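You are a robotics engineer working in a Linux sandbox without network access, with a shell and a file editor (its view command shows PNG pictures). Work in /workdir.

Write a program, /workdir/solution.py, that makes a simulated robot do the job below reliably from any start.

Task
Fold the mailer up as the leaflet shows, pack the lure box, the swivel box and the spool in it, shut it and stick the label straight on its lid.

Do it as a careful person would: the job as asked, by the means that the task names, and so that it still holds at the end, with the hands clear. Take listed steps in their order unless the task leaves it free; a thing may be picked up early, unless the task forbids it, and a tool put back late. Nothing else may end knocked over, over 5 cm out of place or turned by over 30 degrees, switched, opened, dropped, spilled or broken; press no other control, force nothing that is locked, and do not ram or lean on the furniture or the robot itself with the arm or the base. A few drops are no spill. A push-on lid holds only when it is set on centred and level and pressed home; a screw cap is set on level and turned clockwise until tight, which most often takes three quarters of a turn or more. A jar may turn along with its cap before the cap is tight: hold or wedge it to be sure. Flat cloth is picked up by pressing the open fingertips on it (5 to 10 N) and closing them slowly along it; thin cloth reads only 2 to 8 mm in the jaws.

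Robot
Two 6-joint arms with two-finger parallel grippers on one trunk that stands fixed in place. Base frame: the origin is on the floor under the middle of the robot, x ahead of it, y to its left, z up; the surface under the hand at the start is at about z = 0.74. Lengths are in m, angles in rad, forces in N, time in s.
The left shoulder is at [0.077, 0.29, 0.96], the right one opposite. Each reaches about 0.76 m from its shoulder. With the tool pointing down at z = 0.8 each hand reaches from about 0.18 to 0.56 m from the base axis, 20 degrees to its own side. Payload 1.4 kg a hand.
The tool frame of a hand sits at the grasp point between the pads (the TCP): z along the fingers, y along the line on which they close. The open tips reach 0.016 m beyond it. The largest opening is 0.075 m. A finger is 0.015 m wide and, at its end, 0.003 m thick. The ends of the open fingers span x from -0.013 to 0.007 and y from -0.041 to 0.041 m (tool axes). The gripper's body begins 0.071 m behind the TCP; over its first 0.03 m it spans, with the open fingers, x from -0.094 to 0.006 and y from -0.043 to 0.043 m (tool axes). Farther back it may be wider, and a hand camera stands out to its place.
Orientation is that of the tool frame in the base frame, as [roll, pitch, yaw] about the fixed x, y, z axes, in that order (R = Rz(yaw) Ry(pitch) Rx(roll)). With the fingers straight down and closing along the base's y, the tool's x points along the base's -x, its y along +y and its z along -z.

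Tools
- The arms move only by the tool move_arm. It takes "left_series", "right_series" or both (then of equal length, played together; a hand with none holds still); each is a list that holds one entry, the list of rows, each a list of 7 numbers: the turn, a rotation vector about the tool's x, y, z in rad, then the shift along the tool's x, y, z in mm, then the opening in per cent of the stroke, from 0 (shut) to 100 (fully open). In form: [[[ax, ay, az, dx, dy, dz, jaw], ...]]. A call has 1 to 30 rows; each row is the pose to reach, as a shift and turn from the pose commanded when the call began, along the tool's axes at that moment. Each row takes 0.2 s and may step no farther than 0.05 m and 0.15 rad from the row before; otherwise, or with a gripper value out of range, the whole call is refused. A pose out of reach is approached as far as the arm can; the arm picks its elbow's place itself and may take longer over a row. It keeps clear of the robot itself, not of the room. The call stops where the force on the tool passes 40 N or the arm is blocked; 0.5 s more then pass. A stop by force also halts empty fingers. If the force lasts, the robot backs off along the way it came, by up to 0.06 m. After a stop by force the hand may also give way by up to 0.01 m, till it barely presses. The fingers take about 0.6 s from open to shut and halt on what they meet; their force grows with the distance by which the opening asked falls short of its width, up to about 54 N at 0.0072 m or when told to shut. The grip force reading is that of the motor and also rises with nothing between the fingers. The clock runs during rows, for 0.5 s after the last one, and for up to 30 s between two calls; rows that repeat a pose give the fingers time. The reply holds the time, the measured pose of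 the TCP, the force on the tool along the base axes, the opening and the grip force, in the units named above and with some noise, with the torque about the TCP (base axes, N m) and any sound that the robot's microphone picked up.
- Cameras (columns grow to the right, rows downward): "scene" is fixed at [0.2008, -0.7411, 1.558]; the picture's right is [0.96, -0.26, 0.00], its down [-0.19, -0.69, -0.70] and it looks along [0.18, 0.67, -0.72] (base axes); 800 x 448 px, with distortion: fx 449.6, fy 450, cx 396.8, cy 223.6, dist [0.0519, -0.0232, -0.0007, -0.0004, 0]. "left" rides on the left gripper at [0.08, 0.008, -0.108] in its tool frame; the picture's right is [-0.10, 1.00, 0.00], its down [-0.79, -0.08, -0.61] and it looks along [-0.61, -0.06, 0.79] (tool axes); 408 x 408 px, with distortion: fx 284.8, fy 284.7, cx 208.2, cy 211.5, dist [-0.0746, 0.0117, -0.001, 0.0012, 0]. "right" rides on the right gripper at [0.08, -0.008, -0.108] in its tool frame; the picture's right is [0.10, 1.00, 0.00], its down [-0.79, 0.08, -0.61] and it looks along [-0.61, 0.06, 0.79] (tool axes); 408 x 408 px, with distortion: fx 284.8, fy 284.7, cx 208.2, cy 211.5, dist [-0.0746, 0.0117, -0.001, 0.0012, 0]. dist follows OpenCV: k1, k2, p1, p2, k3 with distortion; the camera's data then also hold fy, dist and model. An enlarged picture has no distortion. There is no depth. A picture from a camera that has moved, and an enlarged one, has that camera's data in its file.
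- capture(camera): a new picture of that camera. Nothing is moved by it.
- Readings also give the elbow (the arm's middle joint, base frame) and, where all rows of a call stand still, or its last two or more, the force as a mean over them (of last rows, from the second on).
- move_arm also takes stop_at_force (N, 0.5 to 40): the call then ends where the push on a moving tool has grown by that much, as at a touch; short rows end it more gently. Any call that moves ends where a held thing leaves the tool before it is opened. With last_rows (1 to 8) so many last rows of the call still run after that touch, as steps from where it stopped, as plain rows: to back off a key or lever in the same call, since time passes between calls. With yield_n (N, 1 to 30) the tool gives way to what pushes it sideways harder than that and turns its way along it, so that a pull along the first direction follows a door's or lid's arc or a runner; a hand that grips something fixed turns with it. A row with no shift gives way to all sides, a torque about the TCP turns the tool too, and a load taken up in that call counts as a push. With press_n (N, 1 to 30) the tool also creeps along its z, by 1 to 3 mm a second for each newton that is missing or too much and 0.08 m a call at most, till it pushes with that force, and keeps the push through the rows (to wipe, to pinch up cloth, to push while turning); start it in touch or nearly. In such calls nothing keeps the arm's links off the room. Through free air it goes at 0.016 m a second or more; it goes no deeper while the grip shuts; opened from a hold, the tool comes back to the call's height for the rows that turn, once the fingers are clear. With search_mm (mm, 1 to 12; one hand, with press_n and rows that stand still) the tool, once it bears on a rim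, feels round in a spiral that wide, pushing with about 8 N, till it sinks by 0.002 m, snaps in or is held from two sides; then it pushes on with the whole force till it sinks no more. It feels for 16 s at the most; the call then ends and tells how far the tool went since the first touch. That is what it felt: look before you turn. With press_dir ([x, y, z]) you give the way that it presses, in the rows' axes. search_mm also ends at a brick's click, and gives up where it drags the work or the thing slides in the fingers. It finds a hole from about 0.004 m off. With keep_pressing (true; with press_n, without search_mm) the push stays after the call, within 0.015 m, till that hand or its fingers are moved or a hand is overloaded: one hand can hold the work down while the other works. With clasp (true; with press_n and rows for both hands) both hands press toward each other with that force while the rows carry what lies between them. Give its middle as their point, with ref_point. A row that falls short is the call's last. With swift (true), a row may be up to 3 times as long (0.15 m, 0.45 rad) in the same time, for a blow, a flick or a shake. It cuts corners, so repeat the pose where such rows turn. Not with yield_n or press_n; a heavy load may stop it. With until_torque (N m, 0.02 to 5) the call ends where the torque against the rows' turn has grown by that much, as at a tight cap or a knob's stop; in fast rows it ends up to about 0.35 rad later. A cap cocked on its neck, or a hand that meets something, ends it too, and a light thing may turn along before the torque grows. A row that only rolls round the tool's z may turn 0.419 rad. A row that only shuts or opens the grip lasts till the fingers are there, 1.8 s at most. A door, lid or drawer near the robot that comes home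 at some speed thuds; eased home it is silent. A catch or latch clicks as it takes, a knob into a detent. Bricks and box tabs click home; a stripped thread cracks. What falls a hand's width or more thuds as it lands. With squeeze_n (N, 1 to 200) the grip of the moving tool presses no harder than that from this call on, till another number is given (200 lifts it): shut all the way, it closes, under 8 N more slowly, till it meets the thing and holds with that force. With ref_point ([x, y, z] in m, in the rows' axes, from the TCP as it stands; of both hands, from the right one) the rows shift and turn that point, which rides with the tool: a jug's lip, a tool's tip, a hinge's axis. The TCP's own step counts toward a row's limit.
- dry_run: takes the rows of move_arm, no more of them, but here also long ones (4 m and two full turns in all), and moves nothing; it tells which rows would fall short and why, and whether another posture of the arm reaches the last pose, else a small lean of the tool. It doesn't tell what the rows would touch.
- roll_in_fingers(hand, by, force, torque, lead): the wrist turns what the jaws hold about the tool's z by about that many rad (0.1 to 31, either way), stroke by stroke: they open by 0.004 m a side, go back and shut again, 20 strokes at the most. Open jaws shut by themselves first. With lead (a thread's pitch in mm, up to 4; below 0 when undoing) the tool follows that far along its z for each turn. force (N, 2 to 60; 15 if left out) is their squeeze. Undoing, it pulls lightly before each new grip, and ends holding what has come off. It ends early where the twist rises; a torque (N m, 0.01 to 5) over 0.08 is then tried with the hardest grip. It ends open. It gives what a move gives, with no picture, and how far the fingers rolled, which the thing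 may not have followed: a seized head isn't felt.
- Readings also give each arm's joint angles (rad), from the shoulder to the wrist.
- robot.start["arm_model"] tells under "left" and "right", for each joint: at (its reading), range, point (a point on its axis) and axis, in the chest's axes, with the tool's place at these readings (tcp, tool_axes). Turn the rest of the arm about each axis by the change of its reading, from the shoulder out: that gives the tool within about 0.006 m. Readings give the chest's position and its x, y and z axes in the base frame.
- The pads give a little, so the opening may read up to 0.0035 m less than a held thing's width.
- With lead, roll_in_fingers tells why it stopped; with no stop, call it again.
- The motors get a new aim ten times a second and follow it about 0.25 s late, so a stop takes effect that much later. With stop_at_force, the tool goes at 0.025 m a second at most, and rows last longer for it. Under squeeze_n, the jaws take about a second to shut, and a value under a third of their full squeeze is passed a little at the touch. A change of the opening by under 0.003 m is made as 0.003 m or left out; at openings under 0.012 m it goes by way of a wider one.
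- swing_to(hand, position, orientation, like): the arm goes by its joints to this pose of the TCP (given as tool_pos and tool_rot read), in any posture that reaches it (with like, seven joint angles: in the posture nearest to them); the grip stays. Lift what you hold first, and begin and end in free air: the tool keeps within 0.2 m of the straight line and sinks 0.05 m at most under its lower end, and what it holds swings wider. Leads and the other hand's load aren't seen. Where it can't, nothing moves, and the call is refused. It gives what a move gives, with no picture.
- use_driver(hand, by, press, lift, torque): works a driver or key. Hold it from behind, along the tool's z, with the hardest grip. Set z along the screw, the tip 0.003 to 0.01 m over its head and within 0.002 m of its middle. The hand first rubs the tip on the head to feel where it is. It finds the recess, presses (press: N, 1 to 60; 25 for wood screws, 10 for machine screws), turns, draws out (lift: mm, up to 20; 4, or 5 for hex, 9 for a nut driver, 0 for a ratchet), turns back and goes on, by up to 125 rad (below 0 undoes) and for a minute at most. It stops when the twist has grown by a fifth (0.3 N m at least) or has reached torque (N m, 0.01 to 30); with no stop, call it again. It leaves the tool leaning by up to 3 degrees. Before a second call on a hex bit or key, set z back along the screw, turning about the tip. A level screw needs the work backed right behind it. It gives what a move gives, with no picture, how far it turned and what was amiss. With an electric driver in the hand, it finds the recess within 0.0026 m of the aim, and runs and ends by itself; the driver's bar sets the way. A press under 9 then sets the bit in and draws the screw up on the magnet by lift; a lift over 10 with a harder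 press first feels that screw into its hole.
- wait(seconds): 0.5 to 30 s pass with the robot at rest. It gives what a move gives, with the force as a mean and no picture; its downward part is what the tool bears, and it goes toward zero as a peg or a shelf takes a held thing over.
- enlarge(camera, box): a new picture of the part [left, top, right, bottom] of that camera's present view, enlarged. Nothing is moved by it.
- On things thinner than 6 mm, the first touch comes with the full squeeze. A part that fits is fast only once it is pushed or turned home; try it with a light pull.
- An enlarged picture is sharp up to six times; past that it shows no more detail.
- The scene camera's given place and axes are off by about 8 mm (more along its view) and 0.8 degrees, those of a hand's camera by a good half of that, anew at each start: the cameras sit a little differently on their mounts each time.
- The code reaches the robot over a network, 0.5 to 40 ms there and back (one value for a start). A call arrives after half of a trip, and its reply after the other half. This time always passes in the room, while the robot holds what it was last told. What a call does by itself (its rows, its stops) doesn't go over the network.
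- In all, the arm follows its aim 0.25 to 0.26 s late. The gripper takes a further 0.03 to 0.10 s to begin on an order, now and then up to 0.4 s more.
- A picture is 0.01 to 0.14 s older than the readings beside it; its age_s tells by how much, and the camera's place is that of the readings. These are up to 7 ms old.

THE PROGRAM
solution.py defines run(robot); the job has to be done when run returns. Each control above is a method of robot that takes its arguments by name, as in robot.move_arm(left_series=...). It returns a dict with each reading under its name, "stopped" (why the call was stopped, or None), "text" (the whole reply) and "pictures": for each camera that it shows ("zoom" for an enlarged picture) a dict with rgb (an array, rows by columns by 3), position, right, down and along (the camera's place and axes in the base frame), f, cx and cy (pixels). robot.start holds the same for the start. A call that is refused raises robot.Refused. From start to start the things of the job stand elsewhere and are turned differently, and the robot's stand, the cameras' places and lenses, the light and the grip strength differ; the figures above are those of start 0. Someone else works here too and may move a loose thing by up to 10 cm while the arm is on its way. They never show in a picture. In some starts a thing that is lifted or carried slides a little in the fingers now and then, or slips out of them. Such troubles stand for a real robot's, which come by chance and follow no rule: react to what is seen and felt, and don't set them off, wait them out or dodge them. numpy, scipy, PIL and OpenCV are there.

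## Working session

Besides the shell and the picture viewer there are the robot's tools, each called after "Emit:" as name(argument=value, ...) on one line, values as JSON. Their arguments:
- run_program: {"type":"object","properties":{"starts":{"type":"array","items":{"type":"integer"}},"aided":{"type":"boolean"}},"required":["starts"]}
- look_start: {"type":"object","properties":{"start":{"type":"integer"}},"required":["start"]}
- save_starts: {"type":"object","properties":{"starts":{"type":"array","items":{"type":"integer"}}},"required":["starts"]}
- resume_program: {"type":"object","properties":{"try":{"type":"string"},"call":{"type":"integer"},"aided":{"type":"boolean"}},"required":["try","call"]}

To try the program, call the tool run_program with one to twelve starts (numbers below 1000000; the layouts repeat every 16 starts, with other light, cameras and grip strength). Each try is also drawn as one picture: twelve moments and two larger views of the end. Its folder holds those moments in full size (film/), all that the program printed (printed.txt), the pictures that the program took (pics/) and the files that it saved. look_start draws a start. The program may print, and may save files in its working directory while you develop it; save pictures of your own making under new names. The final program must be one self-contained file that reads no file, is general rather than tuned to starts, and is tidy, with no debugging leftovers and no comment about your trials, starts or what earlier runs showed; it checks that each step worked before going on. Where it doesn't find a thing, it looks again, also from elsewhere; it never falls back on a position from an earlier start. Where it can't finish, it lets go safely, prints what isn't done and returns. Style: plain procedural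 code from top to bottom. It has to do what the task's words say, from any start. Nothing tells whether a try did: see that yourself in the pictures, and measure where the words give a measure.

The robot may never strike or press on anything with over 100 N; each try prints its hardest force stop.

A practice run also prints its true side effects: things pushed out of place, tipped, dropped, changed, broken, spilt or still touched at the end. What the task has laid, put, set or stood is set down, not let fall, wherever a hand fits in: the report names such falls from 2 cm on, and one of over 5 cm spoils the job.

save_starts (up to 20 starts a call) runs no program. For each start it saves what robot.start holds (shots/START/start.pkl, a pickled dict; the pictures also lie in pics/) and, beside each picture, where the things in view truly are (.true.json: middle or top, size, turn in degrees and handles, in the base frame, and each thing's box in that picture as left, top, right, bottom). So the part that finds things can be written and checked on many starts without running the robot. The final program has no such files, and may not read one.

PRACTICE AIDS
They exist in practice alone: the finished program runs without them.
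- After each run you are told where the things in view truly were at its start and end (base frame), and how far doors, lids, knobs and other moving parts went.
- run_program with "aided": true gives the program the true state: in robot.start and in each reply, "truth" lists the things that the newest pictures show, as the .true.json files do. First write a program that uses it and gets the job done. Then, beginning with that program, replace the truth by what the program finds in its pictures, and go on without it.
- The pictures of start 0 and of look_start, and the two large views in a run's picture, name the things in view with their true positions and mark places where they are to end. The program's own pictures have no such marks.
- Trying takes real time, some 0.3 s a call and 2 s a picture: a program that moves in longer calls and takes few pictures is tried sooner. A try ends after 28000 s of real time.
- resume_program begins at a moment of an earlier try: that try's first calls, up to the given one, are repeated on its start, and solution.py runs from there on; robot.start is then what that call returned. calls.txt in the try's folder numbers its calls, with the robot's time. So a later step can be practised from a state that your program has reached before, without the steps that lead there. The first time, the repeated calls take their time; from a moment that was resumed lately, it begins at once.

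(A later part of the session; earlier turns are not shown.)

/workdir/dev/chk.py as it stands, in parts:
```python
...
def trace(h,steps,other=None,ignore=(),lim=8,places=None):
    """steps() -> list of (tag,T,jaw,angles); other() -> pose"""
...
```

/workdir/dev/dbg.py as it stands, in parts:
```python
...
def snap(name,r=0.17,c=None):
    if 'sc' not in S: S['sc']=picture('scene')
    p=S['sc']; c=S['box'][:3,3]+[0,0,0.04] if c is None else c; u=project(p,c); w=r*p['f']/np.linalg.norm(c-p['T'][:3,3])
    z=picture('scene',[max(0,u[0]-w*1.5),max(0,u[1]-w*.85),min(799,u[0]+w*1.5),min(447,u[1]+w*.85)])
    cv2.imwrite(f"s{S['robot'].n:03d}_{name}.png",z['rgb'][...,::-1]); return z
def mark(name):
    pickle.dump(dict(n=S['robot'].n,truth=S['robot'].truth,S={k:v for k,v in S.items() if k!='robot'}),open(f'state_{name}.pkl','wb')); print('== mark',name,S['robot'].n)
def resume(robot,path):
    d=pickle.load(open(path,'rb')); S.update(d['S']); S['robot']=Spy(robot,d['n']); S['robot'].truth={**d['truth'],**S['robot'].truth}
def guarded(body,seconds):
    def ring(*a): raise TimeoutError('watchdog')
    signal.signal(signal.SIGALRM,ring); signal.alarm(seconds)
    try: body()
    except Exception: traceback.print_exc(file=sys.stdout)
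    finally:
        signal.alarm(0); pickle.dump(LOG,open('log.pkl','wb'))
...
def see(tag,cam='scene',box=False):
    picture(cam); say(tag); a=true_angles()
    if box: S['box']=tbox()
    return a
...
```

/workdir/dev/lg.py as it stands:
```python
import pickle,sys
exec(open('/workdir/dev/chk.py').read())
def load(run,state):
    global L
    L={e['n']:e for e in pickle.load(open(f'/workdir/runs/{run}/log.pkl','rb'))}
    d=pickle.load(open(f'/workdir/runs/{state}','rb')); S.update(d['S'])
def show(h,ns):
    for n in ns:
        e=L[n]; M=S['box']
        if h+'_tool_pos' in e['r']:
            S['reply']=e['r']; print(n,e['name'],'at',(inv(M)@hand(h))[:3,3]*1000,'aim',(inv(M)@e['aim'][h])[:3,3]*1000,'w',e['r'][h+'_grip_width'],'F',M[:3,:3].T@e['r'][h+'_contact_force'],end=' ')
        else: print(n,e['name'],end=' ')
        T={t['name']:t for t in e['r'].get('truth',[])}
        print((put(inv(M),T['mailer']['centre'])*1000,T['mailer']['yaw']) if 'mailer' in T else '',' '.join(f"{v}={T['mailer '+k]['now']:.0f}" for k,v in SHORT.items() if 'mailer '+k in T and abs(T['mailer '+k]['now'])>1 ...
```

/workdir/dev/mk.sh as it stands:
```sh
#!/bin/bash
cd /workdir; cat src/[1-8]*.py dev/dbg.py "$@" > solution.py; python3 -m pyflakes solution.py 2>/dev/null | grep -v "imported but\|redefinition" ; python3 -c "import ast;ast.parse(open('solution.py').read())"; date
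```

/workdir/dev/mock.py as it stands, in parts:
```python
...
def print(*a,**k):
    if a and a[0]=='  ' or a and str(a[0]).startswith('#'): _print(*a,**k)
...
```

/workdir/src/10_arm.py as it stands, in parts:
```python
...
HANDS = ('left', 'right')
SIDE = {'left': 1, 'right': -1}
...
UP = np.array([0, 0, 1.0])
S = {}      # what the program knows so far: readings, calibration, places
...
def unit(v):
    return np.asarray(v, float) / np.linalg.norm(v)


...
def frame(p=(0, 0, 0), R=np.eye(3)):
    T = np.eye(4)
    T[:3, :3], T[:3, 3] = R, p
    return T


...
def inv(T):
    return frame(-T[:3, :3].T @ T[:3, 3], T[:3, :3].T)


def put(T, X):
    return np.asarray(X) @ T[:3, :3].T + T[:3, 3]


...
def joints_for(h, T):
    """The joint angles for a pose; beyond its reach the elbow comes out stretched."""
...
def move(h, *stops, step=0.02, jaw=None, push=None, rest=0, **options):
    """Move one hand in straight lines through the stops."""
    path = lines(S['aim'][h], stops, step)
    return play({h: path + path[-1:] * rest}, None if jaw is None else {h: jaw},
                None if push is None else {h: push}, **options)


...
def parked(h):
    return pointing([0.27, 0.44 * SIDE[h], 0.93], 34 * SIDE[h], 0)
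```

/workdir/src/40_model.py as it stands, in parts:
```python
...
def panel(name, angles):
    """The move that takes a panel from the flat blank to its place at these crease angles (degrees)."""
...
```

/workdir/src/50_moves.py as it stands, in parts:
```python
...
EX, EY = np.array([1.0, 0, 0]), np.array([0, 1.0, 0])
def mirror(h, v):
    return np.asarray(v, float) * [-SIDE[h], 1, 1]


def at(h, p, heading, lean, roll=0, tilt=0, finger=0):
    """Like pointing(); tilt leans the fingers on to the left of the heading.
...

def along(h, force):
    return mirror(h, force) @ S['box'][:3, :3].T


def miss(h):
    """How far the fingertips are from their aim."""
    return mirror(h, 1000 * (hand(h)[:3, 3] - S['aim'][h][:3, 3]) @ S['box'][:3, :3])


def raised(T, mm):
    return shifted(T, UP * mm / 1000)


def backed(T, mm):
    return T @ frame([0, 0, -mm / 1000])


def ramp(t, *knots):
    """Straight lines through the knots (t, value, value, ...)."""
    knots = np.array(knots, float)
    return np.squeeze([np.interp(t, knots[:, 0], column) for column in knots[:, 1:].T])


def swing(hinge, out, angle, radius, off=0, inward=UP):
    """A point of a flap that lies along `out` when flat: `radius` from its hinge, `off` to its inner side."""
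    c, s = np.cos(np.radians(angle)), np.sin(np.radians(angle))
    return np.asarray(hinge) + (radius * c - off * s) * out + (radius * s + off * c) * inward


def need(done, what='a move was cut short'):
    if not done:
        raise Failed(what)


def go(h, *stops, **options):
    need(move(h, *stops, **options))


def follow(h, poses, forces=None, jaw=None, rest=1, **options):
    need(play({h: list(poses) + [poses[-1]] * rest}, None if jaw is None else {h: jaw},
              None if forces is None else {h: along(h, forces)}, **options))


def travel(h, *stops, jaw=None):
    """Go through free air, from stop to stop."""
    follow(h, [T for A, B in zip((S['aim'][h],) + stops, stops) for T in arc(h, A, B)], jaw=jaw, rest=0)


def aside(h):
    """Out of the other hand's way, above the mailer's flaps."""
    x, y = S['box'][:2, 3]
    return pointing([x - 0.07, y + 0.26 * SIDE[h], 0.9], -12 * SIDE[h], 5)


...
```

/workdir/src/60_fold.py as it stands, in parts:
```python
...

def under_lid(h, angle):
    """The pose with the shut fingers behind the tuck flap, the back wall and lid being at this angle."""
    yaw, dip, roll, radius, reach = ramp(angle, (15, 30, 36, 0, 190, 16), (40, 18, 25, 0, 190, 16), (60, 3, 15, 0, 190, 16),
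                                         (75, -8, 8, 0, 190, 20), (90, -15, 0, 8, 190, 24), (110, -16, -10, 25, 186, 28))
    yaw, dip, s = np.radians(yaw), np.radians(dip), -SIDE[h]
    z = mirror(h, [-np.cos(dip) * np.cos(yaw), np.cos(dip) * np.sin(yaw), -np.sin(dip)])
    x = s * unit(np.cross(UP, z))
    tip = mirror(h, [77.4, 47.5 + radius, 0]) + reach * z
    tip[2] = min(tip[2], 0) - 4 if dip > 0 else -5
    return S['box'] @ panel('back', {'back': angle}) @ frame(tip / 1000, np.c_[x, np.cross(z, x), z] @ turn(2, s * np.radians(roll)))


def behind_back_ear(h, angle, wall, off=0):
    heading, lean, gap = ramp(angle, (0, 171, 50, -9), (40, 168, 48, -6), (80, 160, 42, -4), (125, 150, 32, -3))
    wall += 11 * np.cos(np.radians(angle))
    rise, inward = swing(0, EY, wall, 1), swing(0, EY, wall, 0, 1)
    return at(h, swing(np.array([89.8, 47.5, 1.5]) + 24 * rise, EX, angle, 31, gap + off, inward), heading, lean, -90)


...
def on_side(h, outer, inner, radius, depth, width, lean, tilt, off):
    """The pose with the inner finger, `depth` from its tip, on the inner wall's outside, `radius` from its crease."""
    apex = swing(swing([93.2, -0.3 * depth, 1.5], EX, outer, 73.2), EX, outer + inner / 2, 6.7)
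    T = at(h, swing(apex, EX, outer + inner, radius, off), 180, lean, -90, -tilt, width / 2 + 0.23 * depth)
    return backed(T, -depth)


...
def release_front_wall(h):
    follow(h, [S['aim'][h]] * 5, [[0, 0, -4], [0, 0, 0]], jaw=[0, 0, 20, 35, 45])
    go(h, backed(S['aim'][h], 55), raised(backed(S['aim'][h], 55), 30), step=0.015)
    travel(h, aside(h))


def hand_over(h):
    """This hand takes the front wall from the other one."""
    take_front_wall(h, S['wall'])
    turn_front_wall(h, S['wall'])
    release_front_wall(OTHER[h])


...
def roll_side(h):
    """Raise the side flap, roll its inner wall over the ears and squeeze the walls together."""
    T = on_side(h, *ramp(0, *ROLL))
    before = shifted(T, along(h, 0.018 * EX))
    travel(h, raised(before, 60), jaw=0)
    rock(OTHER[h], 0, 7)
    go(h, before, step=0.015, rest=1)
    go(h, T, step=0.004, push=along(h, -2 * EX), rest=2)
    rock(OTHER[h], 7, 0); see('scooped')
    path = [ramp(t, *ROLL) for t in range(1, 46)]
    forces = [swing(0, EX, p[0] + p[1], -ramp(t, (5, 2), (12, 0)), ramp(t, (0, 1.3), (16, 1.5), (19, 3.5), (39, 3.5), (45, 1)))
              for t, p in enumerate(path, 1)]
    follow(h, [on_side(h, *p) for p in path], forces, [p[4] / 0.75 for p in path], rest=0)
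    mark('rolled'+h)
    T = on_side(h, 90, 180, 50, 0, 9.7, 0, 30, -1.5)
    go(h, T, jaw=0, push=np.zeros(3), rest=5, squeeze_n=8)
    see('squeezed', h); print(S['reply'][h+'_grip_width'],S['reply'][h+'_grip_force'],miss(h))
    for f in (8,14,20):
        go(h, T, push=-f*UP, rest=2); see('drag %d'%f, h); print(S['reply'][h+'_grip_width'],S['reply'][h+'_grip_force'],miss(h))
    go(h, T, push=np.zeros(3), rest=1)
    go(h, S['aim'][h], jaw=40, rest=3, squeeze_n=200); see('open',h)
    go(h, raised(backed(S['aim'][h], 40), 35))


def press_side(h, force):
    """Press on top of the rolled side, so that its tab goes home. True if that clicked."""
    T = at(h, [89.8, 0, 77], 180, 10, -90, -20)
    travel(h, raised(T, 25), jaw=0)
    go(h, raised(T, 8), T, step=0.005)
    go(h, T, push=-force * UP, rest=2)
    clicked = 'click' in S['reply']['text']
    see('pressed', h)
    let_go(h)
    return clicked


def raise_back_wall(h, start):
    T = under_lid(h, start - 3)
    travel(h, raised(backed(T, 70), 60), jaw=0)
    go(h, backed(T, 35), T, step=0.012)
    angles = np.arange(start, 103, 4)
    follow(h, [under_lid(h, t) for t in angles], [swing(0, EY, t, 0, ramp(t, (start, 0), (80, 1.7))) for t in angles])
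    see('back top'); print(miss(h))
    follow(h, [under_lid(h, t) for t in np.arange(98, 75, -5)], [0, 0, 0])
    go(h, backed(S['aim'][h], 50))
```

Emit:
resume_program(try="043_start0", call=124, aided=true)

```text
start 0: the program ran to its end; ended at 265 s after 18 calls; force stops 0; side effects: tackle mailer front is still touched; tackle mailer left side is still touched; tackle mailer left inner is still touched; picture: runs/045_start0/film.png
truly, at the start (base frame, m): mailer middle [0.403, -0.021, 0.741], turned -100.0 degrees; lure box middle [0.64, 0.154, 0.748], turned 14.0 degrees; mailer inside top [0.407, -0.022, 0.743], turned -100.0 degrees; swivel box middle [0.357, 0.381, 0.748], turned -87.0 degrees; spool middle [0.608, 0.283, 0.748], turned -90.0 degrees; label middle [0.443, -0.424, 0.815], turned -69.0 degrees; mailer left front ear middle [0.34, 0.102, 0.741], turned to -0.0 degrees (shut 90.0, open 0.0); mailer right front ear middle [0.303, -0.116, 0.741], turned to -0.0 degrees (shut 90.0, open 0.0); mailer front wall middle [0.32, -0.007, 0.741], turned to -0.0 degrees (shut 90.0, open 0.0); mailer left outer wall middle [0.425, 0.107, 0.741], turned to -0.0 degrees (shut 90.0, open 0.0); mailer left wall top middle [0.432, 0.147, 0.741], turned to 0.0 degrees (shut 90.0, open 0.0); mailer left inner wall middle [0.438, 0.185, 0.741], turned to 0.0 degrees (shut 90.0, open 0.0); mailer right outer wall middle [0.381, -0.149, 0.741], turned to -0.0 degrees (shut 90.0, open 0.0); mailer right wall top middle [0.374, -0.188, 0.741], turned to 0.0 degrees (shut 90.0, open 0.0); mailer right inner wall middle [0.368, -0.227, 0.741], turned to 0.0 degrees (shut 90.0, open 0.0); mailer left back ear middle [0.503, 0.074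, 0.741], turned to 0.0 degrees (shut 90.0, open 0.0)
truly, at the end (base frame, m): mailer middle [0.441, 0.003, 0.741], turned -89.0 degrees; lure box middle [0.645, 0.169, 0.748], turned -1.0 degrees; spool middle [0.608, 0.283, 0.748], turned -90.0 degrees; label middle [0.443, -0.424, 0.815], turned -69.0 degrees; mailer left inner wall middle [0.439, 0.086, 0.781], turned to 98.1 degrees (shut 90.0, open 0.0); mailer left outer wall middle [0.439, 0.097, 0.778], turned to 89.4 degrees (shut 90.0, open 0.0); mailer left front ear middle [0.412, 0.093, 0.776], turned to 89.4 degrees (shut 90.0, open 0.0); mailer left wall top middle [0.439, 0.094, 0.815], turned to 74.3 degrees (shut 90.0, open 0.0); mailer right front ear middle [0.416, -0.087, 0.776], turned to 90.8 degrees (shut 90.0, open 0.0); mailer front wall middle [0.393, 0.002, 0.778], turned to 89.9 degrees (shut 90.0, open 0.0); mailer left back ear middle [0.508, 0.095, 0.776], turned to 88.9 degrees (shut 90.0, open 0.0); mailer right outer wall middle [0.443, -0.127, 0.742], turned to 0.6 degrees (shut 90.0, open 0.0); mailer back wall middle [0.521, 0.005, 0.759], turned to 27.6 degrees (shut 90.0, open 0.0); mailer right back ear middle [0.512, -0.094, 0.775], turned to 66.2 degrees (shut 90.0, open 0.0); mailer right wall top middle [0.444, -0.167, 0.742], turned to 0.1 degrees (shut 90.0, open 0.0); mailer left lid wing middle [0.59, 0.115, 0.796], turned to 0.1 degrees (shut 90.0, open 0.0)
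truly, parts that move: mailer left front ear turns from 90 (shut) to 0 (open) degrees: -0 at the start, -0 to 90 on the way, 89.4 at the end; mailer right front ear turns from 90 (shut) to 0 (open) degrees: -0 at the start, -0 to 90.8 on the way, 90.8 at the end; mailer front wall turns from 90 (shut) to 0 (open) degrees: -0 at the start, -0 to 90.6 on the way, 89.9 at the end; mailer left outer wall turns from 90 (shut) to 0 (open) degrees: -0 at the start, -0 to 89.4 on the way, 89.4 at the end; mailer left wall top turns from 90 (shut) to 0 (open) degrees: 0 at the start, 0 to 90.7 on the way, 74.3 at the end; mailer left inner wall turns from 90 (shut) to 0 (open) degrees: 0 at the start, 0 to 98.1 on the way, 98.1 at the end; mailer right outer wall turns from 90 (shut) to 0 (open) degrees: -0 at the start, -0 to 5.9 on the way, 0.6 at the end; mailer right wall top turns from 90 (shut) to 0 (open) degrees: 0 at the start, 0 to 0.1 on the way, 0.1 at the end
[130] scooped: M(441,2,741,y-89,t0) F=90 B=28 lfe=90 lbe=63 lO=8 lT=6 lI=5 rfe=91 rbe=66
== mark rolledleft 132
[134] squeezed: M(441,2,741,y-89,t0) F=90 B=28 lfe=89 lbe=89 lO=89 lT=82 lI=86 rfe=91 rbe=66
0.019 11.3 [-9.2 -1.6  4.7]
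[136] drag 8: M(441,2,741,y-89,t0) F=90 B=28 lfe=89 lbe=89 lO=89 lT=82 lI=86 rfe=91 rbe=66
0.019 10.8 [-8.8 -3.7  2.8]
[138] drag 14: M(441,3,741,y-89,t0) F=90 B=28 lfe=89 lbe=89 lO=89 lT=82 lI=87 rfe=91 rbe=66
0.019 10.1 [-8.2 -4.8  1.7]
[140] drag 20: M(441,3,741,y-89,t0) F=90 B=28 lfe=89 lbe=89 lO=89 lT=76 lI=96 rfe=91 rbe=66
0.0192 4.2 [ -6.  -12.1 -18.3]
  ! 141 stopped in row 5 (left hand): the held thing left the tool; the commanded pose is now the measured one []
Traceback (most recent call last):
  File "solution.py", line 863, in guarded
    try: body()
         ~~~~^^
  File "solution.py", line 909, in body
    roll_side('left'); see('left',box=True); mark('R1')
    ~~~~~~~~~^^^^^^^^
  File "solution.py", line 796, in roll_side
    go(h, T, push=np.zeros(3), rest=1)
    ~~^^^^^^^^^^^^^^^^^^^^^^^^^^^^^^^^
  File "solution.py", line 583, in go
    need(move(h, *stops, **options))
    ~~~~^^^^^^^^^^^^^^^^^^^^^^^^^^^^
  File "solution.py", line 579, in need
    raise Failed(what)
<run_path>.Failed: a move was cut short
```

```bash
cd /workdir && cat > dev/e26.py <<'E'
def run(robot):
    def body():
        resume(robot,'/workdir/runs/045_start0/state_rolledleft.pkl'); h='left'
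        def st(t): see(t,h); print(S['reply'][h+'_grip_width'],S['reply'][h+'_grip_force'],miss(h))
        T = on_side(h, 90, 180, 50, 0, 9.7, 0, 30, -1.5)
        go(h, T, jaw=0, push=np.zeros(3), rest=4); st('full')
        go(h, T, jaw=0, rest=4, squeeze_n=9); st('light')
        for f in (10,16,22):
            move(h, T, push=-f*UP, rest=2); st('drag %d'%f)
        move(h, T, push=np.zeros(3), rest=1); st('slack')
        go(h, S['aim'][h], jaw=40, rest=3, squeeze_n=200); st('open')
        go(h, raised(backed(S['aim'][h], 40), 35))
        see('left',box=True); mark('R1')
    guarded(body,600)
E
dev/mk.sh dev/e26.py
```

```text
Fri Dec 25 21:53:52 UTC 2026
```

Emit:
resume_program(try="045_start0", call=132, aided=true)

```text
start 0: the program ran to its end; ended at 268 s after 16 calls; force stops 0; side effects: tackle mailer front is still touched; picture: runs/046_start0/film.png
truly, at the start (base frame, m): mailer middle [0.403, -0.021, 0.741], turned -100.0 degrees; lure box middle [0.64, 0.154, 0.748], turned 14.0 degrees; mailer inside top [0.407, -0.022, 0.743], turned -100.0 degrees; swivel box middle [0.357, 0.381, 0.748], turned -87.0 degrees; spool middle [0.608, 0.283, 0.748], turned -90.0 degrees; label middle [0.443, -0.424, 0.815], turned -69.0 degrees; mailer left front ear middle [0.34, 0.102, 0.741], turned to -0.0 degrees (shut 90.0, open 0.0); mailer right front ear middle [0.303, -0.116, 0.741], turned to -0.0 degrees (shut 90.0, open 0.0); mailer front wall middle [0.32, -0.007, 0.741], turned to -0.0 degrees (shut 90.0, open 0.0); mailer left outer wall middle [0.425, 0.107, 0.741], turned to -0.0 degrees (shut 90.0, open 0.0); mailer left wall top middle [0.432, 0.147, 0.741], turned to 0.0 degrees (shut 90.0, open 0.0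); mailer left inner wall middle [0.438, 0.185, 0.741], turned to 0.0 degrees (shut 90.0, open 0.0); mailer right outer wall middle [0.381, -0.149, 0.741], turned to -0.0 degrees (shut 90.0, open 0.0); mailer right wall top middle [0.374, -0.188, 0.741], turned to 0.0 degrees (shut 90.0, open 0.0); mailer right inner wall middle [0.368, -0.227, 0.741], turned to 0.0 degrees (shut 90.0, open 0.0); mailer left back ear middle [0.503, 0.074, 0.741], turned to 0.0 degrees (shut 90.0, open 0.0)
truly, at the end (base frame, m): mailer middle [0.442, 0.006, 0.741], turned -89.0 degrees; lure box middle [0.645, 0.169, 0.748], turned -1.0 degrees; spool middle [0.608, 0.283, 0.748], turned -90.0 degrees; label middle [0.443, -0.424, 0.815], turned -69.0 degrees; mailer left wall top middle [0.439, 0.096, 0.815], turned to 86.6 degrees (shut 90.0, open 0.0); mailer right front ear middle [0.417, -0.084, 0.777], turned to 90.7 degrees (shut 90.0, open 0.0); mailer front wall middle [0.394, 0.005, 0.778], turned to 89.6 degrees (shut 90.0, open 0.0); mailer left inner wall middle [0.439, 0.092, 0.779], turned to 92.9 degrees (shut 90.0, open 0.0); mailer left front ear middle [0.412, 0.095, 0.777], turned to 89.4 degrees (shut 90.0, open 0.0); mailer left outer wall middle [0.439, 0.099, 0.778], turned to 89.6 degrees (shut 90.0, open 0.0); mailer right outer wall middle [0.445, -0.124, 0.742], turned to 0.6 degrees (shut 90.0, open 0.0); mailer left back ear middle [0.508, 0.098, 0.776], turned to 89.1 degrees (shut 90.0, open 0.0); mailer right back ear middle [0.514, -0.091, 0.775], turned to 66.2 degrees (shut 90.0, open 0.0); mailer right wall top middle [0.446, -0.164, 0.742], turned to 0.1 degrees (shut 90.0, open 0.0); mailer back wall middle [0.521, 0.008, 0.759], turned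 to 27.8 degrees (shut 90.0, open 0.0); mailer right inner wall middle [0.447, -0.203, 0.743], turned to -0.0 degrees (shut 90.0, open 0.0)
truly, parts that move: mailer left front ear turns from 90 (shut) to 0 (open) degrees: -0 at the start, -0 to 90 on the way, 89.4 at the end; mailer right front ear turns from 90 (shut) to 0 (open) degrees: -0 at the start, -0 to 90.8 on the way, 90.7 at the end; mailer front wall turns from 90 (shut) to 0 (open) degrees: -0 at the start, -0 to 90.6 on the way, 89.6 at the end; mailer left outer wall turns from 90 (shut) to 0 (open) degrees: -0 at the start, -0 to 90 on the way, 89.6 at the end; mailer left wall top turns from 90 (shut) to 0 (open) degrees: 0 at the start, 0 to 90.7 on the way, 86.6 at the end; mailer left inner wall turns from 90 (shut) to 0 (open) degrees: 0 at the start, 0 to 111.7 on the way, 92.9 at the end; mailer right outer wall turns from 90 (shut) to 0 (open) degrees: -0 at the start, -0 to 5.9 on the way, 0.6 at the end; mailer right wall top turns from 90 (shut) to 0 (open) degrees: 0 at the start, 0 to 0.1 on the way, 0.1 at the end
[134] full: M(443,4,741,y-89,t0) F=89 B=28 lfe=90 lbe=90 lO=90 lT=68 lI=112 rfe=91 rbe=66
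0.0085 53.6 [-5.  -0.7  5.1]
[136] light: M(443,4,741,y-89,t0) F=89 B=28 lfe=90 lbe=90 lO=90 lT=68 lI=112 rfe=91 rbe=66
0.0091 11.0 [-5.2 -0.8  5.1]
[138] drag 10: M(443,4,741,y-89,t0) F=89 B=28 lfe=89 lbe=89 lO=90 lT=74 lI=106 rfe=91 rbe=66
0.0093 12.1 [-4.4 -2.4  2.9]
  ! 139 None ['heard: click']
[140] drag 16: M(443,4,741,y-89,t0) F=89 B=28 lfe=89 lbe=89 lO=90 lT=86 lI=94 rfe=91 rbe=66
0.0094 10.7 [-2.6 -5.5 -7.6]
[142] drag 22: M(443,4,741,y-89,t0) F=89 B=28 lfe=89 lbe=89 lO=90 lT=88 lI=93 rfe=91 rbe=66
0.0094 10.0 [ -1.3  -9.9 -19.9]
[144] slack: M(442,5,742,y-89,t0) F=90 B=28 lfe=89 lbe=89 lO=90 lT=88 lI=93 rfe=91 rbe=66
0.0091 9.1 [ -1.7  -6.  -16.5]
[146] open: M(442,6,741,y-88,t0) F=90 B=28 lfe=89 lbe=89 lO=90 lT=87 lI=93 rfe=91 rbe=66
0.0302 0.0 [-7.3  6.8  6.5]
[148] left: M(442,6,741,y-89,t0) F=90 B=28 lfe=89 lbe=89 lO=90 lT=87 lI=93 rfe=91 rbe=66
== mark R1 148
```

```bash
cd /workdir && python3 - <<'E'
s=open('src/60_fold.py').read()
a=s.index("    mark('rolled'+h)")
b=s.index("def press_side")
s=s[:a]+'''    T = on_side(h, 90, 180, 50, 0, 9.7, 0, 30, -1.5)
    go(h, T, jaw=0, push=np.zeros(3), rest=4)
    need(0.007 < S['reply'][h + '_grip_width'] < 0.0105, 'the side did not fold flat')
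    for squeeze, drag in ((9, 19), (15, 27)):
        go(h, T, rest=3, squeeze_n=squeeze)
        follow(h, [T] * 6, -np.linspace(drag / 3, drag, 6)[:, None] * UP, rest=1)
        clicked = 'click' in S['reply']['text']
        see('dragged', h); print(clicked, miss(h))
        if clicked:
            break
    move(h, raised(T, -8), push=np.zeros(3))
    go(h, S['aim'][h], jaw=40, rest=3, squeeze_n=200)
    go(h, raised(backed(S['aim'][h], 45), 38))
    return clicked


'''+s[b:]
open('src/60_fold.py','w').write(s)
E
cat > dev/e26.py <<'E'
def run(robot):
    def body():
        resume(robot,'/workdir/runs/046_start0/state_R1.pkl')
        hand_over('left'); see('handed',box=True); mark('H2')
        roll_side('right'); B=see('right',box=True)['back']; mark('R2')
        raise_back_wall('right',B); see('up',box=True); mark('U')
        travel('right',aside('right'));  release_front_wall('left')
        for h in HANDS: travel(h,parked(h))
        see('done',box=True); snap('done'); mark('F')
    guarded(body,600)
E
dev/mk.sh dev/e26.py
```

```text
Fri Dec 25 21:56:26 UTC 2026
```

Emit:
resume_program(try="046_start0", call=148, aided=true)

```text
start 0: the program ran to its end; ended at 346 s after 41 calls; force stops 0; side effects: none; picture: runs/047_start0/film.png
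truly, at the start (base frame, m): mailer middle [0.403, -0.021, 0.741], turned -100.0 degrees; lure box middle [0.64, 0.154, 0.748], turned 14.0 degrees; mailer inside top [0.407, -0.022, 0.743], turned -100.0 degrees; swivel box middle [0.357, 0.381, 0.748], turned -87.0 degrees; spool middle [0.608, 0.283, 0.748], turned -90.0 degrees; label middle [0.443, -0.424, 0.815], turned -69.0 degrees; mailer left front ear middle [0.34, 0.102, 0.741], turned to -0.0 degrees (shut 90.0, open 0.0); mailer right front ear middle [0.303, -0.116, 0.741], turned to -0.0 degrees (shut 90.0, open 0.0); mailer front wall middle [0.32, -0.007, 0.741], turned to -0.0 degrees (shut 90.0, open 0.0); mailer left outer wall middle [0.425, 0.107, 0.741], turned to -0.0 degrees (shut 90.0, open 0.0); mailer left wall top middle [0.432, 0.147, 0.741], turned to 0.0 degrees (shut 90.0, open 0.0); mailer left inner wall middle [0.438, 0.185, 0.741], turned to 0.0 degrees (shut 90.0, open 0.0); mailer right outer wall middle [0.381, -0.149, 0.741], turned to -0.0 degrees (shut 90.0, open 0.0); mailer right wall top middle [0.374, -0.188, 0.741], turned to 0.0 degrees (shut 90.0, open 0.0); mailer right inner wall middle [0.368, -0.227, 0.741], turned to 0.0 degrees (shut 90.0, open 0.0); mailer left back ear middle [0.503, 0.074, 0.741], turned to 0.0 degrees (shut 90.0, open 0.0)
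truly, at the end (base frame, m): mailer middle [0.444, 0.011, 0.741], turned -89.0 degrees; lure box middle [0.645, 0.169, 0.748], turned -1.0 degrees; swivel box middle [0.357, 0.381, 0.748], turned -87.0 degrees; spool middle [0.608, 0.283, 0.748], turned -90.0 degrees; label middle [0.443, -0.424, 0.815], turned -69.0 degrees; label feeder middle [0.49, -0.406, 0.777], turned -69.0 degrees; mailer left lid wing middle [0.487, 0.12, 0.859], turned to 0.1 degrees (shut 90.0, open 0.0); mailer left wall top middle [0.442, 0.101, 0.815], turned to 82.8 degrees (shut 90.0, open 0.0); mailer right lid wing middle [0.492, -0.097, 0.859], turned to 0.3 degrees (shut 90.0, open 0.0); mailer left front ear middle [0.415, 0.1, 0.776], turned to 89.4 degrees (shut 90.0, open 0.0); mailer right wall top middle [0.446, -0.08, 0.815], turned to 82.9 degrees (shut 90.0, open 0.0); mailer left outer wall middle [0.442, 0.104, 0.778], turned to 89.7 degrees (shut 90.0, open 0.0); mailer left inner wall middle [0.442, 0.097, 0.78], turned to 96.6 degrees (shut 90.0, open 0.0); mailer right outer wall middle [0.446, -0.083, 0.778], turned to 89.7 degrees (shut 90.0, open 0.0); mailer left back ear middle [0.469, 0.101, 0.777], turned to 89.4 degrees (shut 90.0, open 0.0); mailer right back ear middle [0.473, -0.079, 0.777], turned to 89.4 degrees (shut 90.0, open 0.0)
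truly, parts that move: mailer left front ear turns from 90 (shut) to 0 (open) degrees: -0 at the start, -0 to 89.5 on the way, 89.4 at the end; mailer right front ear turns from 90 (shut) to 0 (open) degrees: -0 at the start, -0 to 90.8 on the way, 89.4 at the end; mailer front wall turns from 90 (shut) to 0 (open) degrees: -0 at the start, -0 to 91 on the way, 90.2 at the end; mailer left outer wall turns from 90 (shut) to 0 (open) degrees: -0 at the start, -0 to 90 on the way, 89.7 at the end; mailer left wall top turns from 90 (shut) to 0 (open) degrees: 0 at the start, 0 to 88 on the way, 82.8 at the end; mailer left inner wall turns from 90 (shut) to 0 (open) degrees: 0 at the start, 0 to 111.7 on the way, 96.6 at the end; mailer right outer wall turns from 90 (shut) to 0 (open) degrees: -0 at the start, -0 to 89.9 on the way, 89.7 at the end; mailer right wall top turns from 90 (shut) to 0 (open) degrees: 0 at the start, 0 to 91.2 on the way, 82.9 at the end
[157] handed: M(442,6,742,y-89,t0) F=90 B=28 lfe=89 lbe=89 lO=90 lT=86 lI=93 rfe=91 rbe=66
== mark H2 157
[163] scooped: M(445,14,741,y-88,t0) F=90 B=28 lfe=89 lbe=89 lO=90 lT=86 lI=93 rfe~=91 rbe~=66 rO=9 rT=6 rI=6
  ! 168 None ['heard: click']
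[169] dragged: M(445,13,741,y-88,t0) F=90 B~=28 lfe=89 lbe~=89 lO=90 lT=86 lI=93 rfe=89 rbe=89 rO=90 rT=84 rI=97
True [ -3.8  -8.7 -10.6]
[173] right: M(445,13,742,y-88,t0) F=90 B=28 lfe=89 lbe~=89 lO=90 lT=86 lI=93 rfe=89 rbe=89 rO=90 rT=83 rI=96
== mark R2 173
[177] back top: M(444,11,743,y-89,t2) F=91 B=77 Lid=21 Tuck=-5 lfe=89 lbe=89 lO=90 lT=86 lI=93 rfe~=89 rbe~=89 rO~=90 rT=83 rI~=96
[ 9.2 25.4  1.9]
[180] up: M(444,11,743,y-89,t1) F=91 B=77 Lid=7 lfe=89 lbe~=90 lO=90 lT=83 lI=96 rfe~=89 rbe~=89 rO~=90 rT~=83 rI~=96
== mark U 180
[187] done: M(444,11,741,y-89,t0) F~=90 B~=89 Lid~=4 lfe=89 lbe~=90 lO=90 lT=83 lI=97 rfe=89 rbe~=89 rO=90 rT=83 rI=96
== mark F 189
```

```bash
cd /workdir && cat > /tmp/a.py <<'E'
exec(open('/workdir/dev/lg.py').read())
load('047_start0','047_start0/state_R2.pkl')
show('right',range(174,190))
E
python3 /tmp/a.py; ls runs/047_start0 runs/047_start0/film
```

```text
174 move_arm at [125.7 193.  147.7] aim [118.9 192.6 153.7] w 0.0 F [ 0.  -5.6  0.9] (array([-3.4,  1.6,  2. ]), -88.0) F=90 B=28 lfe=89 lO=90 lT=86 lI=93 rfe=89 rO=90 rT=83 rI=96
175 move_arm at [ 68.  232.2  70.1] aim [ 65.1 231.1  71. ] w 0.0 F [ 1.9 -7.2  2.7] (array([-3.4,  2.6,  2. ]), -87.0) F=90 B=28 lfe=89 lO=90 lT=86 lI=93 rfe=89 rT=83 rI=96
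176 move_arm at [ 61.5  47.5 182.4] aim [ 52.5  23.1 181.1] w 0.0 F [ 0.4 11.2 -0.4] (array([-1.5,  0.6,  3. ]), -89.0) F=91 B=77 Lid=21 Tuck=-5 lfe=89 lO=90 lT=86 lI=93 rbe=89 rT=83
177 capture (array([-1.5,  0.6,  3. ]), -89.0) F=91 B=77 Lid=21 Tuck=-5 lfe=89 lbe=89 lO=90 lT=86 lI=93 rT=83
178 move_arm at [ 59.2  95.3 180.3] aim [ 57.   93.9 182.4] w 0.0 F [-0.3 -5.4  0.4] (array([-1.5,  0.6,  3. ]), -89.0) F=91 B=77 Lid=7 lfe=89 lbe=90 lO=90 lT=83 lI=96
179 move_arm at [108.5  94.1 192.6] aim [106.   90.2 191.5] w 0.0 F [-2.2 -7.3  0.7] (array([-1.5,  0.6,  3. ]), -89.0) F=91 B=77 Lid=7 lfe=89 lbe=90 lO=90 lT=83 lI=96
180 capture (array([-1.5,  0.6,  3. ]), -89.0) F=91 B=77 Lid=7 lfe=89 lO=90 lT=83 lI=96
181 move_arm at [255.4 -77.  159.2] aim [259.4 -80.1 160. ] w 0.0 F [ 0.6  4.7 -0.1] (array([-1.5,  0.6,  2. ]), -89.0) F=90 B=88 Lid=4 lfe=89 lO=90 lT=83 lI=97 rfe=89 rI=96
182 move_arm at [259.6 -79.6 159.4] aim [259.4 -80.1 160. ] w 0.0 F [0.5 5.3 0.6] (array([-1.5,  0.6,  2. ]), -89.0) F=90 B=89 Lid=4 lfe=89 lO=90 lT=83 lI=97 rfe=89 rI=96
183 move_arm at [259.5 -79.8 159.3] aim [259.4 -80.1 160. ] w 0.0 F [0.1 4.5 0. ] (array([-1.5,  0.6,  1. ]), -89.0) F=90 B=89 Lid=4 lfe=89 lO=90 lT=83 lI=97 rT=83
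184 move_arm at [259.5 -80.1 159.3] aim [259.4 -80.1 160. ] w 0.0 F [-0.5  3.9  0.1] (array([-1.5,  0.6,  1. ]), -89.0) lfe=89 lO=90 lT=83 lI=97 rfe=89 rO=90 rT=83 rI=96
185 move_arm at [259.2 -80.5 159.3] aim [259.4 -80.1 160. ] w 0.0 F [-0.2  3.8  0.3] (array([-1.5,  0.6,  1. ]), -89.0) F=90 Lid=4 rfe=89 rbe=89 rO=90 rT=83 rI=96
186 move_arm at [ 443.7 -189.1  188.7] aim [ 443.2 -189.1  190. ] w 0.0 F [1.8 2.6 0.7] (array([-1.5,  0.6,  1. ]), -89.0) lfe=89 lO=90 lT=83 lI=97 rfe=89 rO=90 rT=83
187 capture (array([-1.5,  0.6,  1. ]), -89.0) lfe=89 lO=90 lT=83 lI=97 rfe=89 rO=90 rT=83 rI=96
188 capture (array([-1.5,  0.6,  1. ]), -89.0) lfe=89 lO=90 lT=83 lI=97 rfe=89 rO=90 rT=83 rI=96
189 enlarge (array([-1.5,  0.6,  1. ]), -89.0) lfe=89 lO=90 lT=83 lI=97 rfe=89 rO=90 rT=83 rI=96
runs/047_start0:
calls.txt
film
film.png
log.pkl
pics
printed.txt
s189_done.png
solution.py
state_F.pkl
state_H2.pkl
state_R2.pkl
state_U.pkl

runs/047_start0/film:
00_253s.png
01_266s.png
02_268s.png
03_283s.png
04_287s.png
05_296s.png
06_316s.png
07_326s.png
08_329s.png
09_346s.png
10_346s.png
11_346s.png
```

View /workdir/runs/047_start0/s189_done.png

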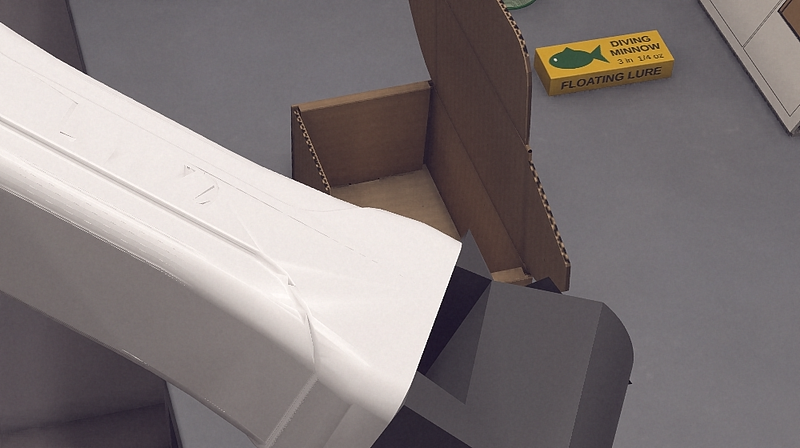

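```bash
cd /workdir
cat > /tmp/a.py <<'E'
exec(open('/workdir/dev/chk.py').read())
BOX={'front':90,'back':90}
for s in(-1,1): BOX.update({('front ear',s):90,('back ear',s):90,('outer',s):90,('top',s):88,('inner',s):92})
PL=((0.42,0.04),(0.46,0.04),(0.44,0.0))
def on(name,a,T): return S['box']@panel(name,a)@inv(S['box'])@T
for beta in (15,30,45,60,75):
  for roll in (90,-90):
    print('beta',beta,'roll',roll)
    def steps():
        for L,t in ((0,0),(-3,40),(-6,80),(-10,110),(-10,130)):
            a={**BOX,'lid':L,'tuck':t}
            yield f'{t}',on('tuck',a,at('right',[48,212.4+36,1.5],180+beta,90,roll)),4,a
    trace('right',steps,ignore=('tuck',),places=PL)
E
python3 /tmp/a.py
```

```text
beta 15 roll 90
0 room(-17, 6) ap99 x424 z131 q[ -8  21 135] lid=f-1:6 wing+1=F-1:-0
40 room(1, 6) ap99 x347 z112 q[-38  27 117] lid=f-1:6 wing+1=F-1:-7
80 room(20, 6) ap99 x303 z114 q[-68  30  98] lid=f-1:6 wing+1=F-1:-1
110 room(2, 4) ap99 x307 z109 q[-86  30  85] lid=f-1:2 wing+1=body:-4
130 room(-13, 4) ap99 x320 z56 q[-99  29  74] lid=f-1:0 wing+1=body:-8
beta 15 roll -90
0 room(17, 5) ap99 x424 z132 q[  2  23 -40] 
40 room(24, 5) ap99 x340 z124 q[-34  32 -58] 
80 room(12, 4) ap99 x305 z132 q[-76  38 -80] 
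110 room(-13, 4) ap99 x311 z94 q[-101   38  -96] 
130 room(-28, 4) ap99 x319 z46 q[-114   36 -109] front=F+1:3 front_ear+1=F+1:3 outer+1=F+1:-0 top+1=F+1:1 inner+1=F+1:4 wing+1=body:6
beta 30 roll 90
0 room(-1, 6) ap99 x424 z159 q[ 24  33 119] 
40 room(7, 6) ap99 x332 z137 q[-22  43 111] 
80 room(19, 4) ap99 x278 z123 q[-69  48  97] wing+1=F-1:6
110 room(-10, 4) ap99 x282 z103 q[-98  48  86] wing+1=F-1:2
130 room(-27, 4) ap99 x298 z43 q[-115   46   78] lid=f-1:7 wing+1=F-1:-3
beta 30 roll -90
0 room(31, 5) ap99 x424 z169 q[ 32  36 -53] 
40 room(42, 5) ap99 x316 z153 q[-16  50 -62] 
80 room(15, 4) ap99 x263 z143 q[-73  60 -81] 
110 room(-22, 4) ap99 x268 z90 q[-109   61  -96] 
130 room(-39, 4) ap99 x281 z27 q[-125   57 -107] front=body:-7 front_ear+1=body:-7 outer+1=body:-10 top+1=body:-5 inner+1=body:-4
beta 45 roll 90
0 room(3, 6) ap99 x424 z190 q[ 43  48 115] 
40 room(8, 6) ap99 x323 z163 q[-10  60 110] 
80 room(19, 4) ap99 x264 z132 q[-69  69  97] 
110 room(-19, 4) ap99 x267 z98 q[-107   69   86] 
130 room(-38, 4) ap99 x285 z36 q[-126   66   78] front=cam:6 front_ear+1=cam:7 outer+1=body:7 top+1=body:7 inner+1=cam:8 wing+1=F-1:5
beta 45 roll -90
0 room(26, 3) ap99 x424 z209 q[ 51  50 -56] 
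40 room(51, 6) ap99 x296 z185 q[ -3  69 -62] 
80 room(20, 4) ap99 x232 z149 q[-68  84 -80] 
110 room(-26, 4) ap99 x236 z87 q[-112   85  -96] 
130 room(-44, 4) ap99 x254 z12 q[-130   79 -108] front=body:-19 front_ear+1=body:-19 outer+1=body:-21 top+1=body:-19 inner+1=body:-16
beta 60 roll 90
0 room(3, 6) ap99 x424 z208 q[ 58  62 115] 
40 room(6, 6) ap99 x312 z190 q[  2  78 112] 
80 room(19, 6) ap99 x257 z141 q[-66  92  99] 
110 room(-26, 4) ap99 x262 z92 q[-113   92   85] 
130 room(-46, 4) ap99 x276 z25 q[-134   87   75] front=brk:7 front_ear+1=body:-1 outer+1=body:-7 top+1=body:-7 inner+1=body:-2
beta 60 roll -90
0 room(-12, 3) ap99 x424 z225 q[ 70  64 -56] 
40 room(54, 6) ap99 x286 z208 q[ 10  87 -59] 
80 room(26, 4) ap99 x215 z153 q[-60 107 -77] 
110 room(-26, 4) ap99 x219 z84 q[-111  108  -98] 
130 room(-46, 4) ap99 x238 z3 q[-132  100 -111] front=body:-21 front_ear+1=body:-18 outer+1=body:-19 top+1=body:-21 inner+1=body:-20
beta 75 roll 90
0 room(-1, 4) ap99 x424 z220 q[ 75  77 117] 
40 room(1, 6) ap99 x298 z205 q[ 15  97 117] 
80 room(16, 6) ap99 x235 z150 q[-59 115 102] 
110 room(-30, 4) ap99 x239 z88 q[-116  116   83] 
130 room(-51, 4) ap99 x256 z13 q[-139  109   71] front=body:-16 front_ear+1=body:-18 outer+1=body:-20 top+1=body:-20 inner+1=body:-20
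beta 75 roll -90
0 room(-12, 3) ap99 x424 z229 q[ 95  78 -54] 
40 room(59, 6) ap99 x284 z211 q[ 24 104 -54] 
80 room(35, 4) ap99 x213 z156 q[-49 128 -73] 
110 room(-23, 4) ap99 x217 z84 q[-108  129 -100] 
130 room(-46, 4) ap99 x236 z2 q[-132  119 -117] front=body:-20 front_ear+1=body:1 outer+1=body:4 top+1=body:2 inner+1=body:-1
```

```bash
cd /workdir && cat > /tmp/a.py <<'E'
exec(open('/workdir/dev/chk.py').read())
BOX={'front':90,'back':90}
for s in(-1,1): BOX.update({('front ear',s):90,('back ear',s):90,('outer',s):90,('top',s):88,('inner',s):92})
PL=((0.42,0.04),(0.46,0.04),(0.44,0.0))
def on(name,a,T): return S['box']@panel(name,a)@inv(S['box'])@T
for roll in (90,-90):
    T=on('tuck',BOX,at('right',[48,212.4+36,1.5],180+15,90,roll)); print(roll,(inv(S['box'])@T)[:3]*100, np.degrees(joints_for('right',T)))
print((inv(S['box'])@at('left',[45,-47.5,42],90,0,90,33))[:3]*100)
for beta in (0,7):
  for roll in (90,-90):
    print('beta',beta,'roll',roll)
    def steps():
        for L,t in ((0,0),(-3,40),(-6,80),(-10,110),(-10,130)):
            a={**BOX,'lid':L,'tuck':t}
            yield f'{t}',on('tuck',a,at('right',[48,212.4+42,1.5],180+beta,90,roll)),4,a
    trace('right',steps,ignore=('tuck',),places=PL)
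E
python3 /tmp/a.py
```

```text
90 [[-25.9   0.  -96.6   4.8]
 [  0.  100.    0.    4.8]
 [ 96.6  -0.  -25.9  20.2]] [ 11.7  37.3 107.1  -1.5  19.  128.7]
-90 [[  25.9   -0.   -96.6    4.8]
 [   0.  -100.     0.     4.8]
 [ -96.6   -0.   -25.9   20.2]] [ 14.8  27.7 101.5   7.3  20.9 -44.5]
[[-83.9   0.   54.5  -4.5]
 [ -0.  100.   -0.   -4.7]
 [-54.5  -0.  -83.9   4.2]]
beta 0 roll 90
0 room(-62, 6) ap99 x424 z112 q[ -75   15 -180] lid=f-1:-0 wing+1=body:-12
40 room(-25, 6) ap99 x365 z97 q[-74  15 143] lid=F-1:-1 wing+1=body:-13
80 room(7, 5) ap99 x331 z109 q[-73  15 106] lid=F-1:-3 wing+1=body:-12
110 room(7, 5) ap99 x336 z113 q[-72  14  80] lid=F-1:-5 wing+1=body:-13
130 room(7, 5) ap99 x345 z71 q[-72  14  60] lid=F-1:-5 wing+1=body:-12
beta 0 roll -90
0 room(7, 5) ap99 x424 z105 q[-60  15   0] 
40 room(8, 5) ap99 x354 z103 q[-69  17 -37] 
80 room(5, 4) ap99 x332 z125 q[-83  18 -74] 
110 room(-1, 4) ap99 x340 z98 q[ -89   18 -100] 
130 room(-4, 4) ap99 x342 z58 q[ -92   17 -120] wing+1=body:-2
beta 7 roll 90
0 room(-37, 6) ap99 x424 z124 q[-39  16 155] lid=F-1:3 wing+1=body:-3
40 room(-9, 6) ap99 x355 z106 q[-53  20 127] lid=F-1:3 wing+1=F-1:-9
80 room(14, 5) ap99 x314 z112 q[-69  22 101] lid=F-1:3 wing+1=body:-6
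110 room(8, 4) ap99 x319 z111 q[-80  22  83] lid=F-1:1 wing+1=body:-8
130 room(-2, 4) ap99 x330 z62 q[-88  21  69] lid=F-1:-1 wing+1=body:-10
beta 7 roll -90
0 room(10, 5) ap99 x424 z120 q[-25  17 -23] 
40 room(15, 5) ap99 x345 z114 q[-48  23 -50] 
80 room(9, 4) ap99 x318 z129 q[-79  27 -78] 
110 room(-9, 4) ap99 x325 z95 q[-97  27 -98] 
130 room(-19, 4) ap99 x329 z51 q[-106   26 -113] wing+1=body:3
```

```bash
cd /workdir && python3 - <<'E'
s=open('src/60_fold.py').read()
a=s.index("def under_lid"); b=s.index("def behind_back_ear")
s=s[:a]+'''def behind_lid(h, angle):
    """The pose with the shut fingers behind the lid as it rises: first at the tuck flap's side, then lower down."""
    yaw, dip, radius, reach = ramp(angle, (15, 30, 36, 190, 16), (40, 18, 25, 190, 16), (60, 0, 10, 190, 16),
                                   (68, -14, -6, 190, 18), (73, -26, -20, 186, 20), (79, -28, -20, 116, 22),
                                   (100, -24, -14, 106, 22))
    yaw, dip = np.radians([yaw, dip])
    z = mirror(h, [-np.cos(dip) * np.cos(yaw), np.cos(dip) * np.sin(yaw), -np.sin(dip)])
    x = -SIDE[h] * unit(np.cross(UP, z))
    tip = mirror(h, [77.4, 47.5 + radius, 0]) + reach * z
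    tip[2] = min(tip[2], 0) - 4
    return on('back', {'back': angle}, S['box'] @ frame(tip / 1000, np.c_[x, np.cross(z, x), z]))


'''+s[b:]
a=s.index("def press_side"); 
s=s[:a]+'''def raise_back_wall(h, start):
    T = behind_lid(h, start - 3)
    travel(h, raised(backed(T, 70), 60), jaw=0)
    go(h, backed(T, 35), T, step=0.012)
    angles = np.r_[np.arange(start, 66, 4), np.arange(68, 80), np.arange(81, 99, 2.5)]
    follow(h, [behind_lid(h, t) for t in angles],
           [swing(0, EY, t, 0, ramp(t, (start, 0), (70, 1.6), (79, 2.6), (86, 6))) for t in angles])
    see('back top'); print(miss(h))
    go(h, behind_lid(h, 86), push=np.zeros(3))
    go(h, backed(S['aim'][h], 110))
'''
open('src/60_fold.py','w').write(s)
s=open('src/50_moves.py').read()
s=s.replace('''def along(h, force):''','''def on(name, angles, T):
    """A pose on the flat blank, carried along with a panel as that is folded."""
    return S['box'] @ panel(name, angles) @ inv(S['box']) @ T


def along(h, force):''')
open('src/50_moves.py','w').write(s)
E
cat > src/70_shut.py <<'E'


# ---------------------------------------------------------------- shutting the mailer

# Folding a wing: the front fingertip's place (x, y) and the opening, from row to row.
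WING = [(0, 126, 60, 0), (3, 126, 48, 0), (6, 123, 32, 0), (9, 114, 17, 14), (12, 100, 6, 42), (15, 85, 2, 52),
        (18, 70, 4, 49), (21, 56, 12, 40), (24, 46, 22, 29), (27, 39, 32, 19), (29, 36, 38, 13)]


def on_wing(h, x, y, width):
    return at(h, [x, y + width / 2, 120], 180, 62, 180)


def tuck_pinch(h, angle):
    return on('tuck', {'back': 90, 'lid': -angle / 14, 'tuck': angle}, at(h, [45, 246, 1.5], 225, 90, -90))


def astride(h, lid, tuck):
    """The pose and the opening with one fingertip on the lid and one on the tuck flap."""
    angles = {'back': 90, 'lid': lid, 'tuck': tuck}
    front = 1000 * put(panel('tuck', angles), [0, 0.2124 + 0.04, 0])
    back = 1000 * put(panel('lid', angles), [0, 0.17, 0])
    return front, back
E
cat > /tmp/a.py <<'E'
exec(open('/workdir/dev/chk.py').read())
BOX={'front':90,'back':90}
for s in(-1,1): BOX.update({('front ear',s):90,('back ear',s):90,('outer',s):90,('top',s):88,('inner',s):92})
PL=((0.42,0.04),(0.46,0.04),(0.44,0.0))
def hold_(): return at('left',[45,-47.5,42],90,0,90,33)
def steps():
    for B in (25,40,60,68,73,76,79,90,98):
        yield f'{B}',behind_lid('right',B),0,{**BOX,'back':min(B,90),'lid':max(0,B-90)*3}
trace('right',steps,hold_,places=PL)
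def steps():
    for t,x,y,w in WING:
        a=max(0,np.degrees(np.arctan2(47.5-y+3,x-82)))
        yield f'{t} a{a:.0f}',on_wing('right',x,y,w),w/.75,{**BOX,('wing',1):a}
trace('right',steps,hold_,places=PL)
def steps():
    for t in (0,40,80,90):
        yield f'{t}',tuck_pinch('right',t),4,{**BOX,('wing',1):92,('wing',-1):92,'tuck':t,'lid':-t/14}
trace('right',steps,places=PL,ignore=('tuck',))
E
python3 /tmp/a.py
```

```text
25 room(23, 3) ap99 x480 z47 q[-24  51  50] tuck=f+1:-3
40 room(35, 5) ap99 x464 z51 q[-41  42  43] tuck=f+1:-2
60 room(14, 5) ap99 x474 z70 q[-33  20  16] tuck=f+1:-1
68 room(-15, 4) ap99 x503 z90 q[ 81  11 -60] tuck=f+1:1
73 room(-41, 4) ap99 x521 z104 q[ 123   22 -103] lid=f-1:5 tuck=f+1:1
76 room(-34, 4) ap99 x504 z77 q[115  23 -99] lid=f+1:1 tuck=f+1:3 wing+1=f+1:5
79 room(-27, 4) ap99 x489 z48 q[107  24 -96] lid=f+1:1 tuck=f+1:8 wing+1=body:5
90 room(-12, 3) ap99 x456 z54 q[ 65  25 -85] lid=f+1:1 tuck=F+1:5 wing+1=body:-1
98 room(24, 5) ap99 x421 z54 q[ 38  26 -79] lid=f+1:-2 wing+1=body:-3
0 a0 room(19, 6) ap99 x436 z73 q[29 28 99] wing+1=f-1:5
3 a3 room(18, 6) ap99 x424 z73 q[ 27  28 100] wing+1=f-1:-3
6 a24 room(17, 6) ap99 x408 z73 q[ 23  28 101] wing+1=f-1:-2
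9 a46 room(14, 6) ap99 x400 z73 q[ 19  29 104] wing+1=f-1:-2
12 a68 room(10, 6) ap99 x403 z73 q[ 15  29 108] wing+1=f-1:-1
15 a86 room(6, 6) ap99 x400 z73 q[ 11  30 112] lid=f+1:5 wing+1=f-1:-2
18 a104 room(2, 6) ap99 x402 z73 q[  7  31 116] lid=f+1:4 wing+1=f-1:-1
21 a124 room(-1, 6) ap99 x408 z73 q[  5  31 119] lid=f+1:3 wing+1=f-1:-3
24 a142 room(-3, 6) ap92 x412 z73 q[  4  32 121] lid=f+1:2 wing+1=f-1:-3
27 a157 room(-4, 6) ap87 x417 z73 q[  3  32 122] lid=f+1:2 wing+1=f-1:-3
29 a165 room(-5, 6) ap86 x420 z73 q[  4  32 123] lid=f+1:2 wing+1=f-1:-3
0 room(26, 3) ap99 x424 z206 q[ 51  50 -56] 
40 room(51, 6) ap99 x297 z183 q[ -4  69 -62] 
80 room(19, 4) ap99 x234 z148 q[-68  85 -80] 
90 room(1, 4) ap99 x233 z132 q[-86  86 -86] 
```

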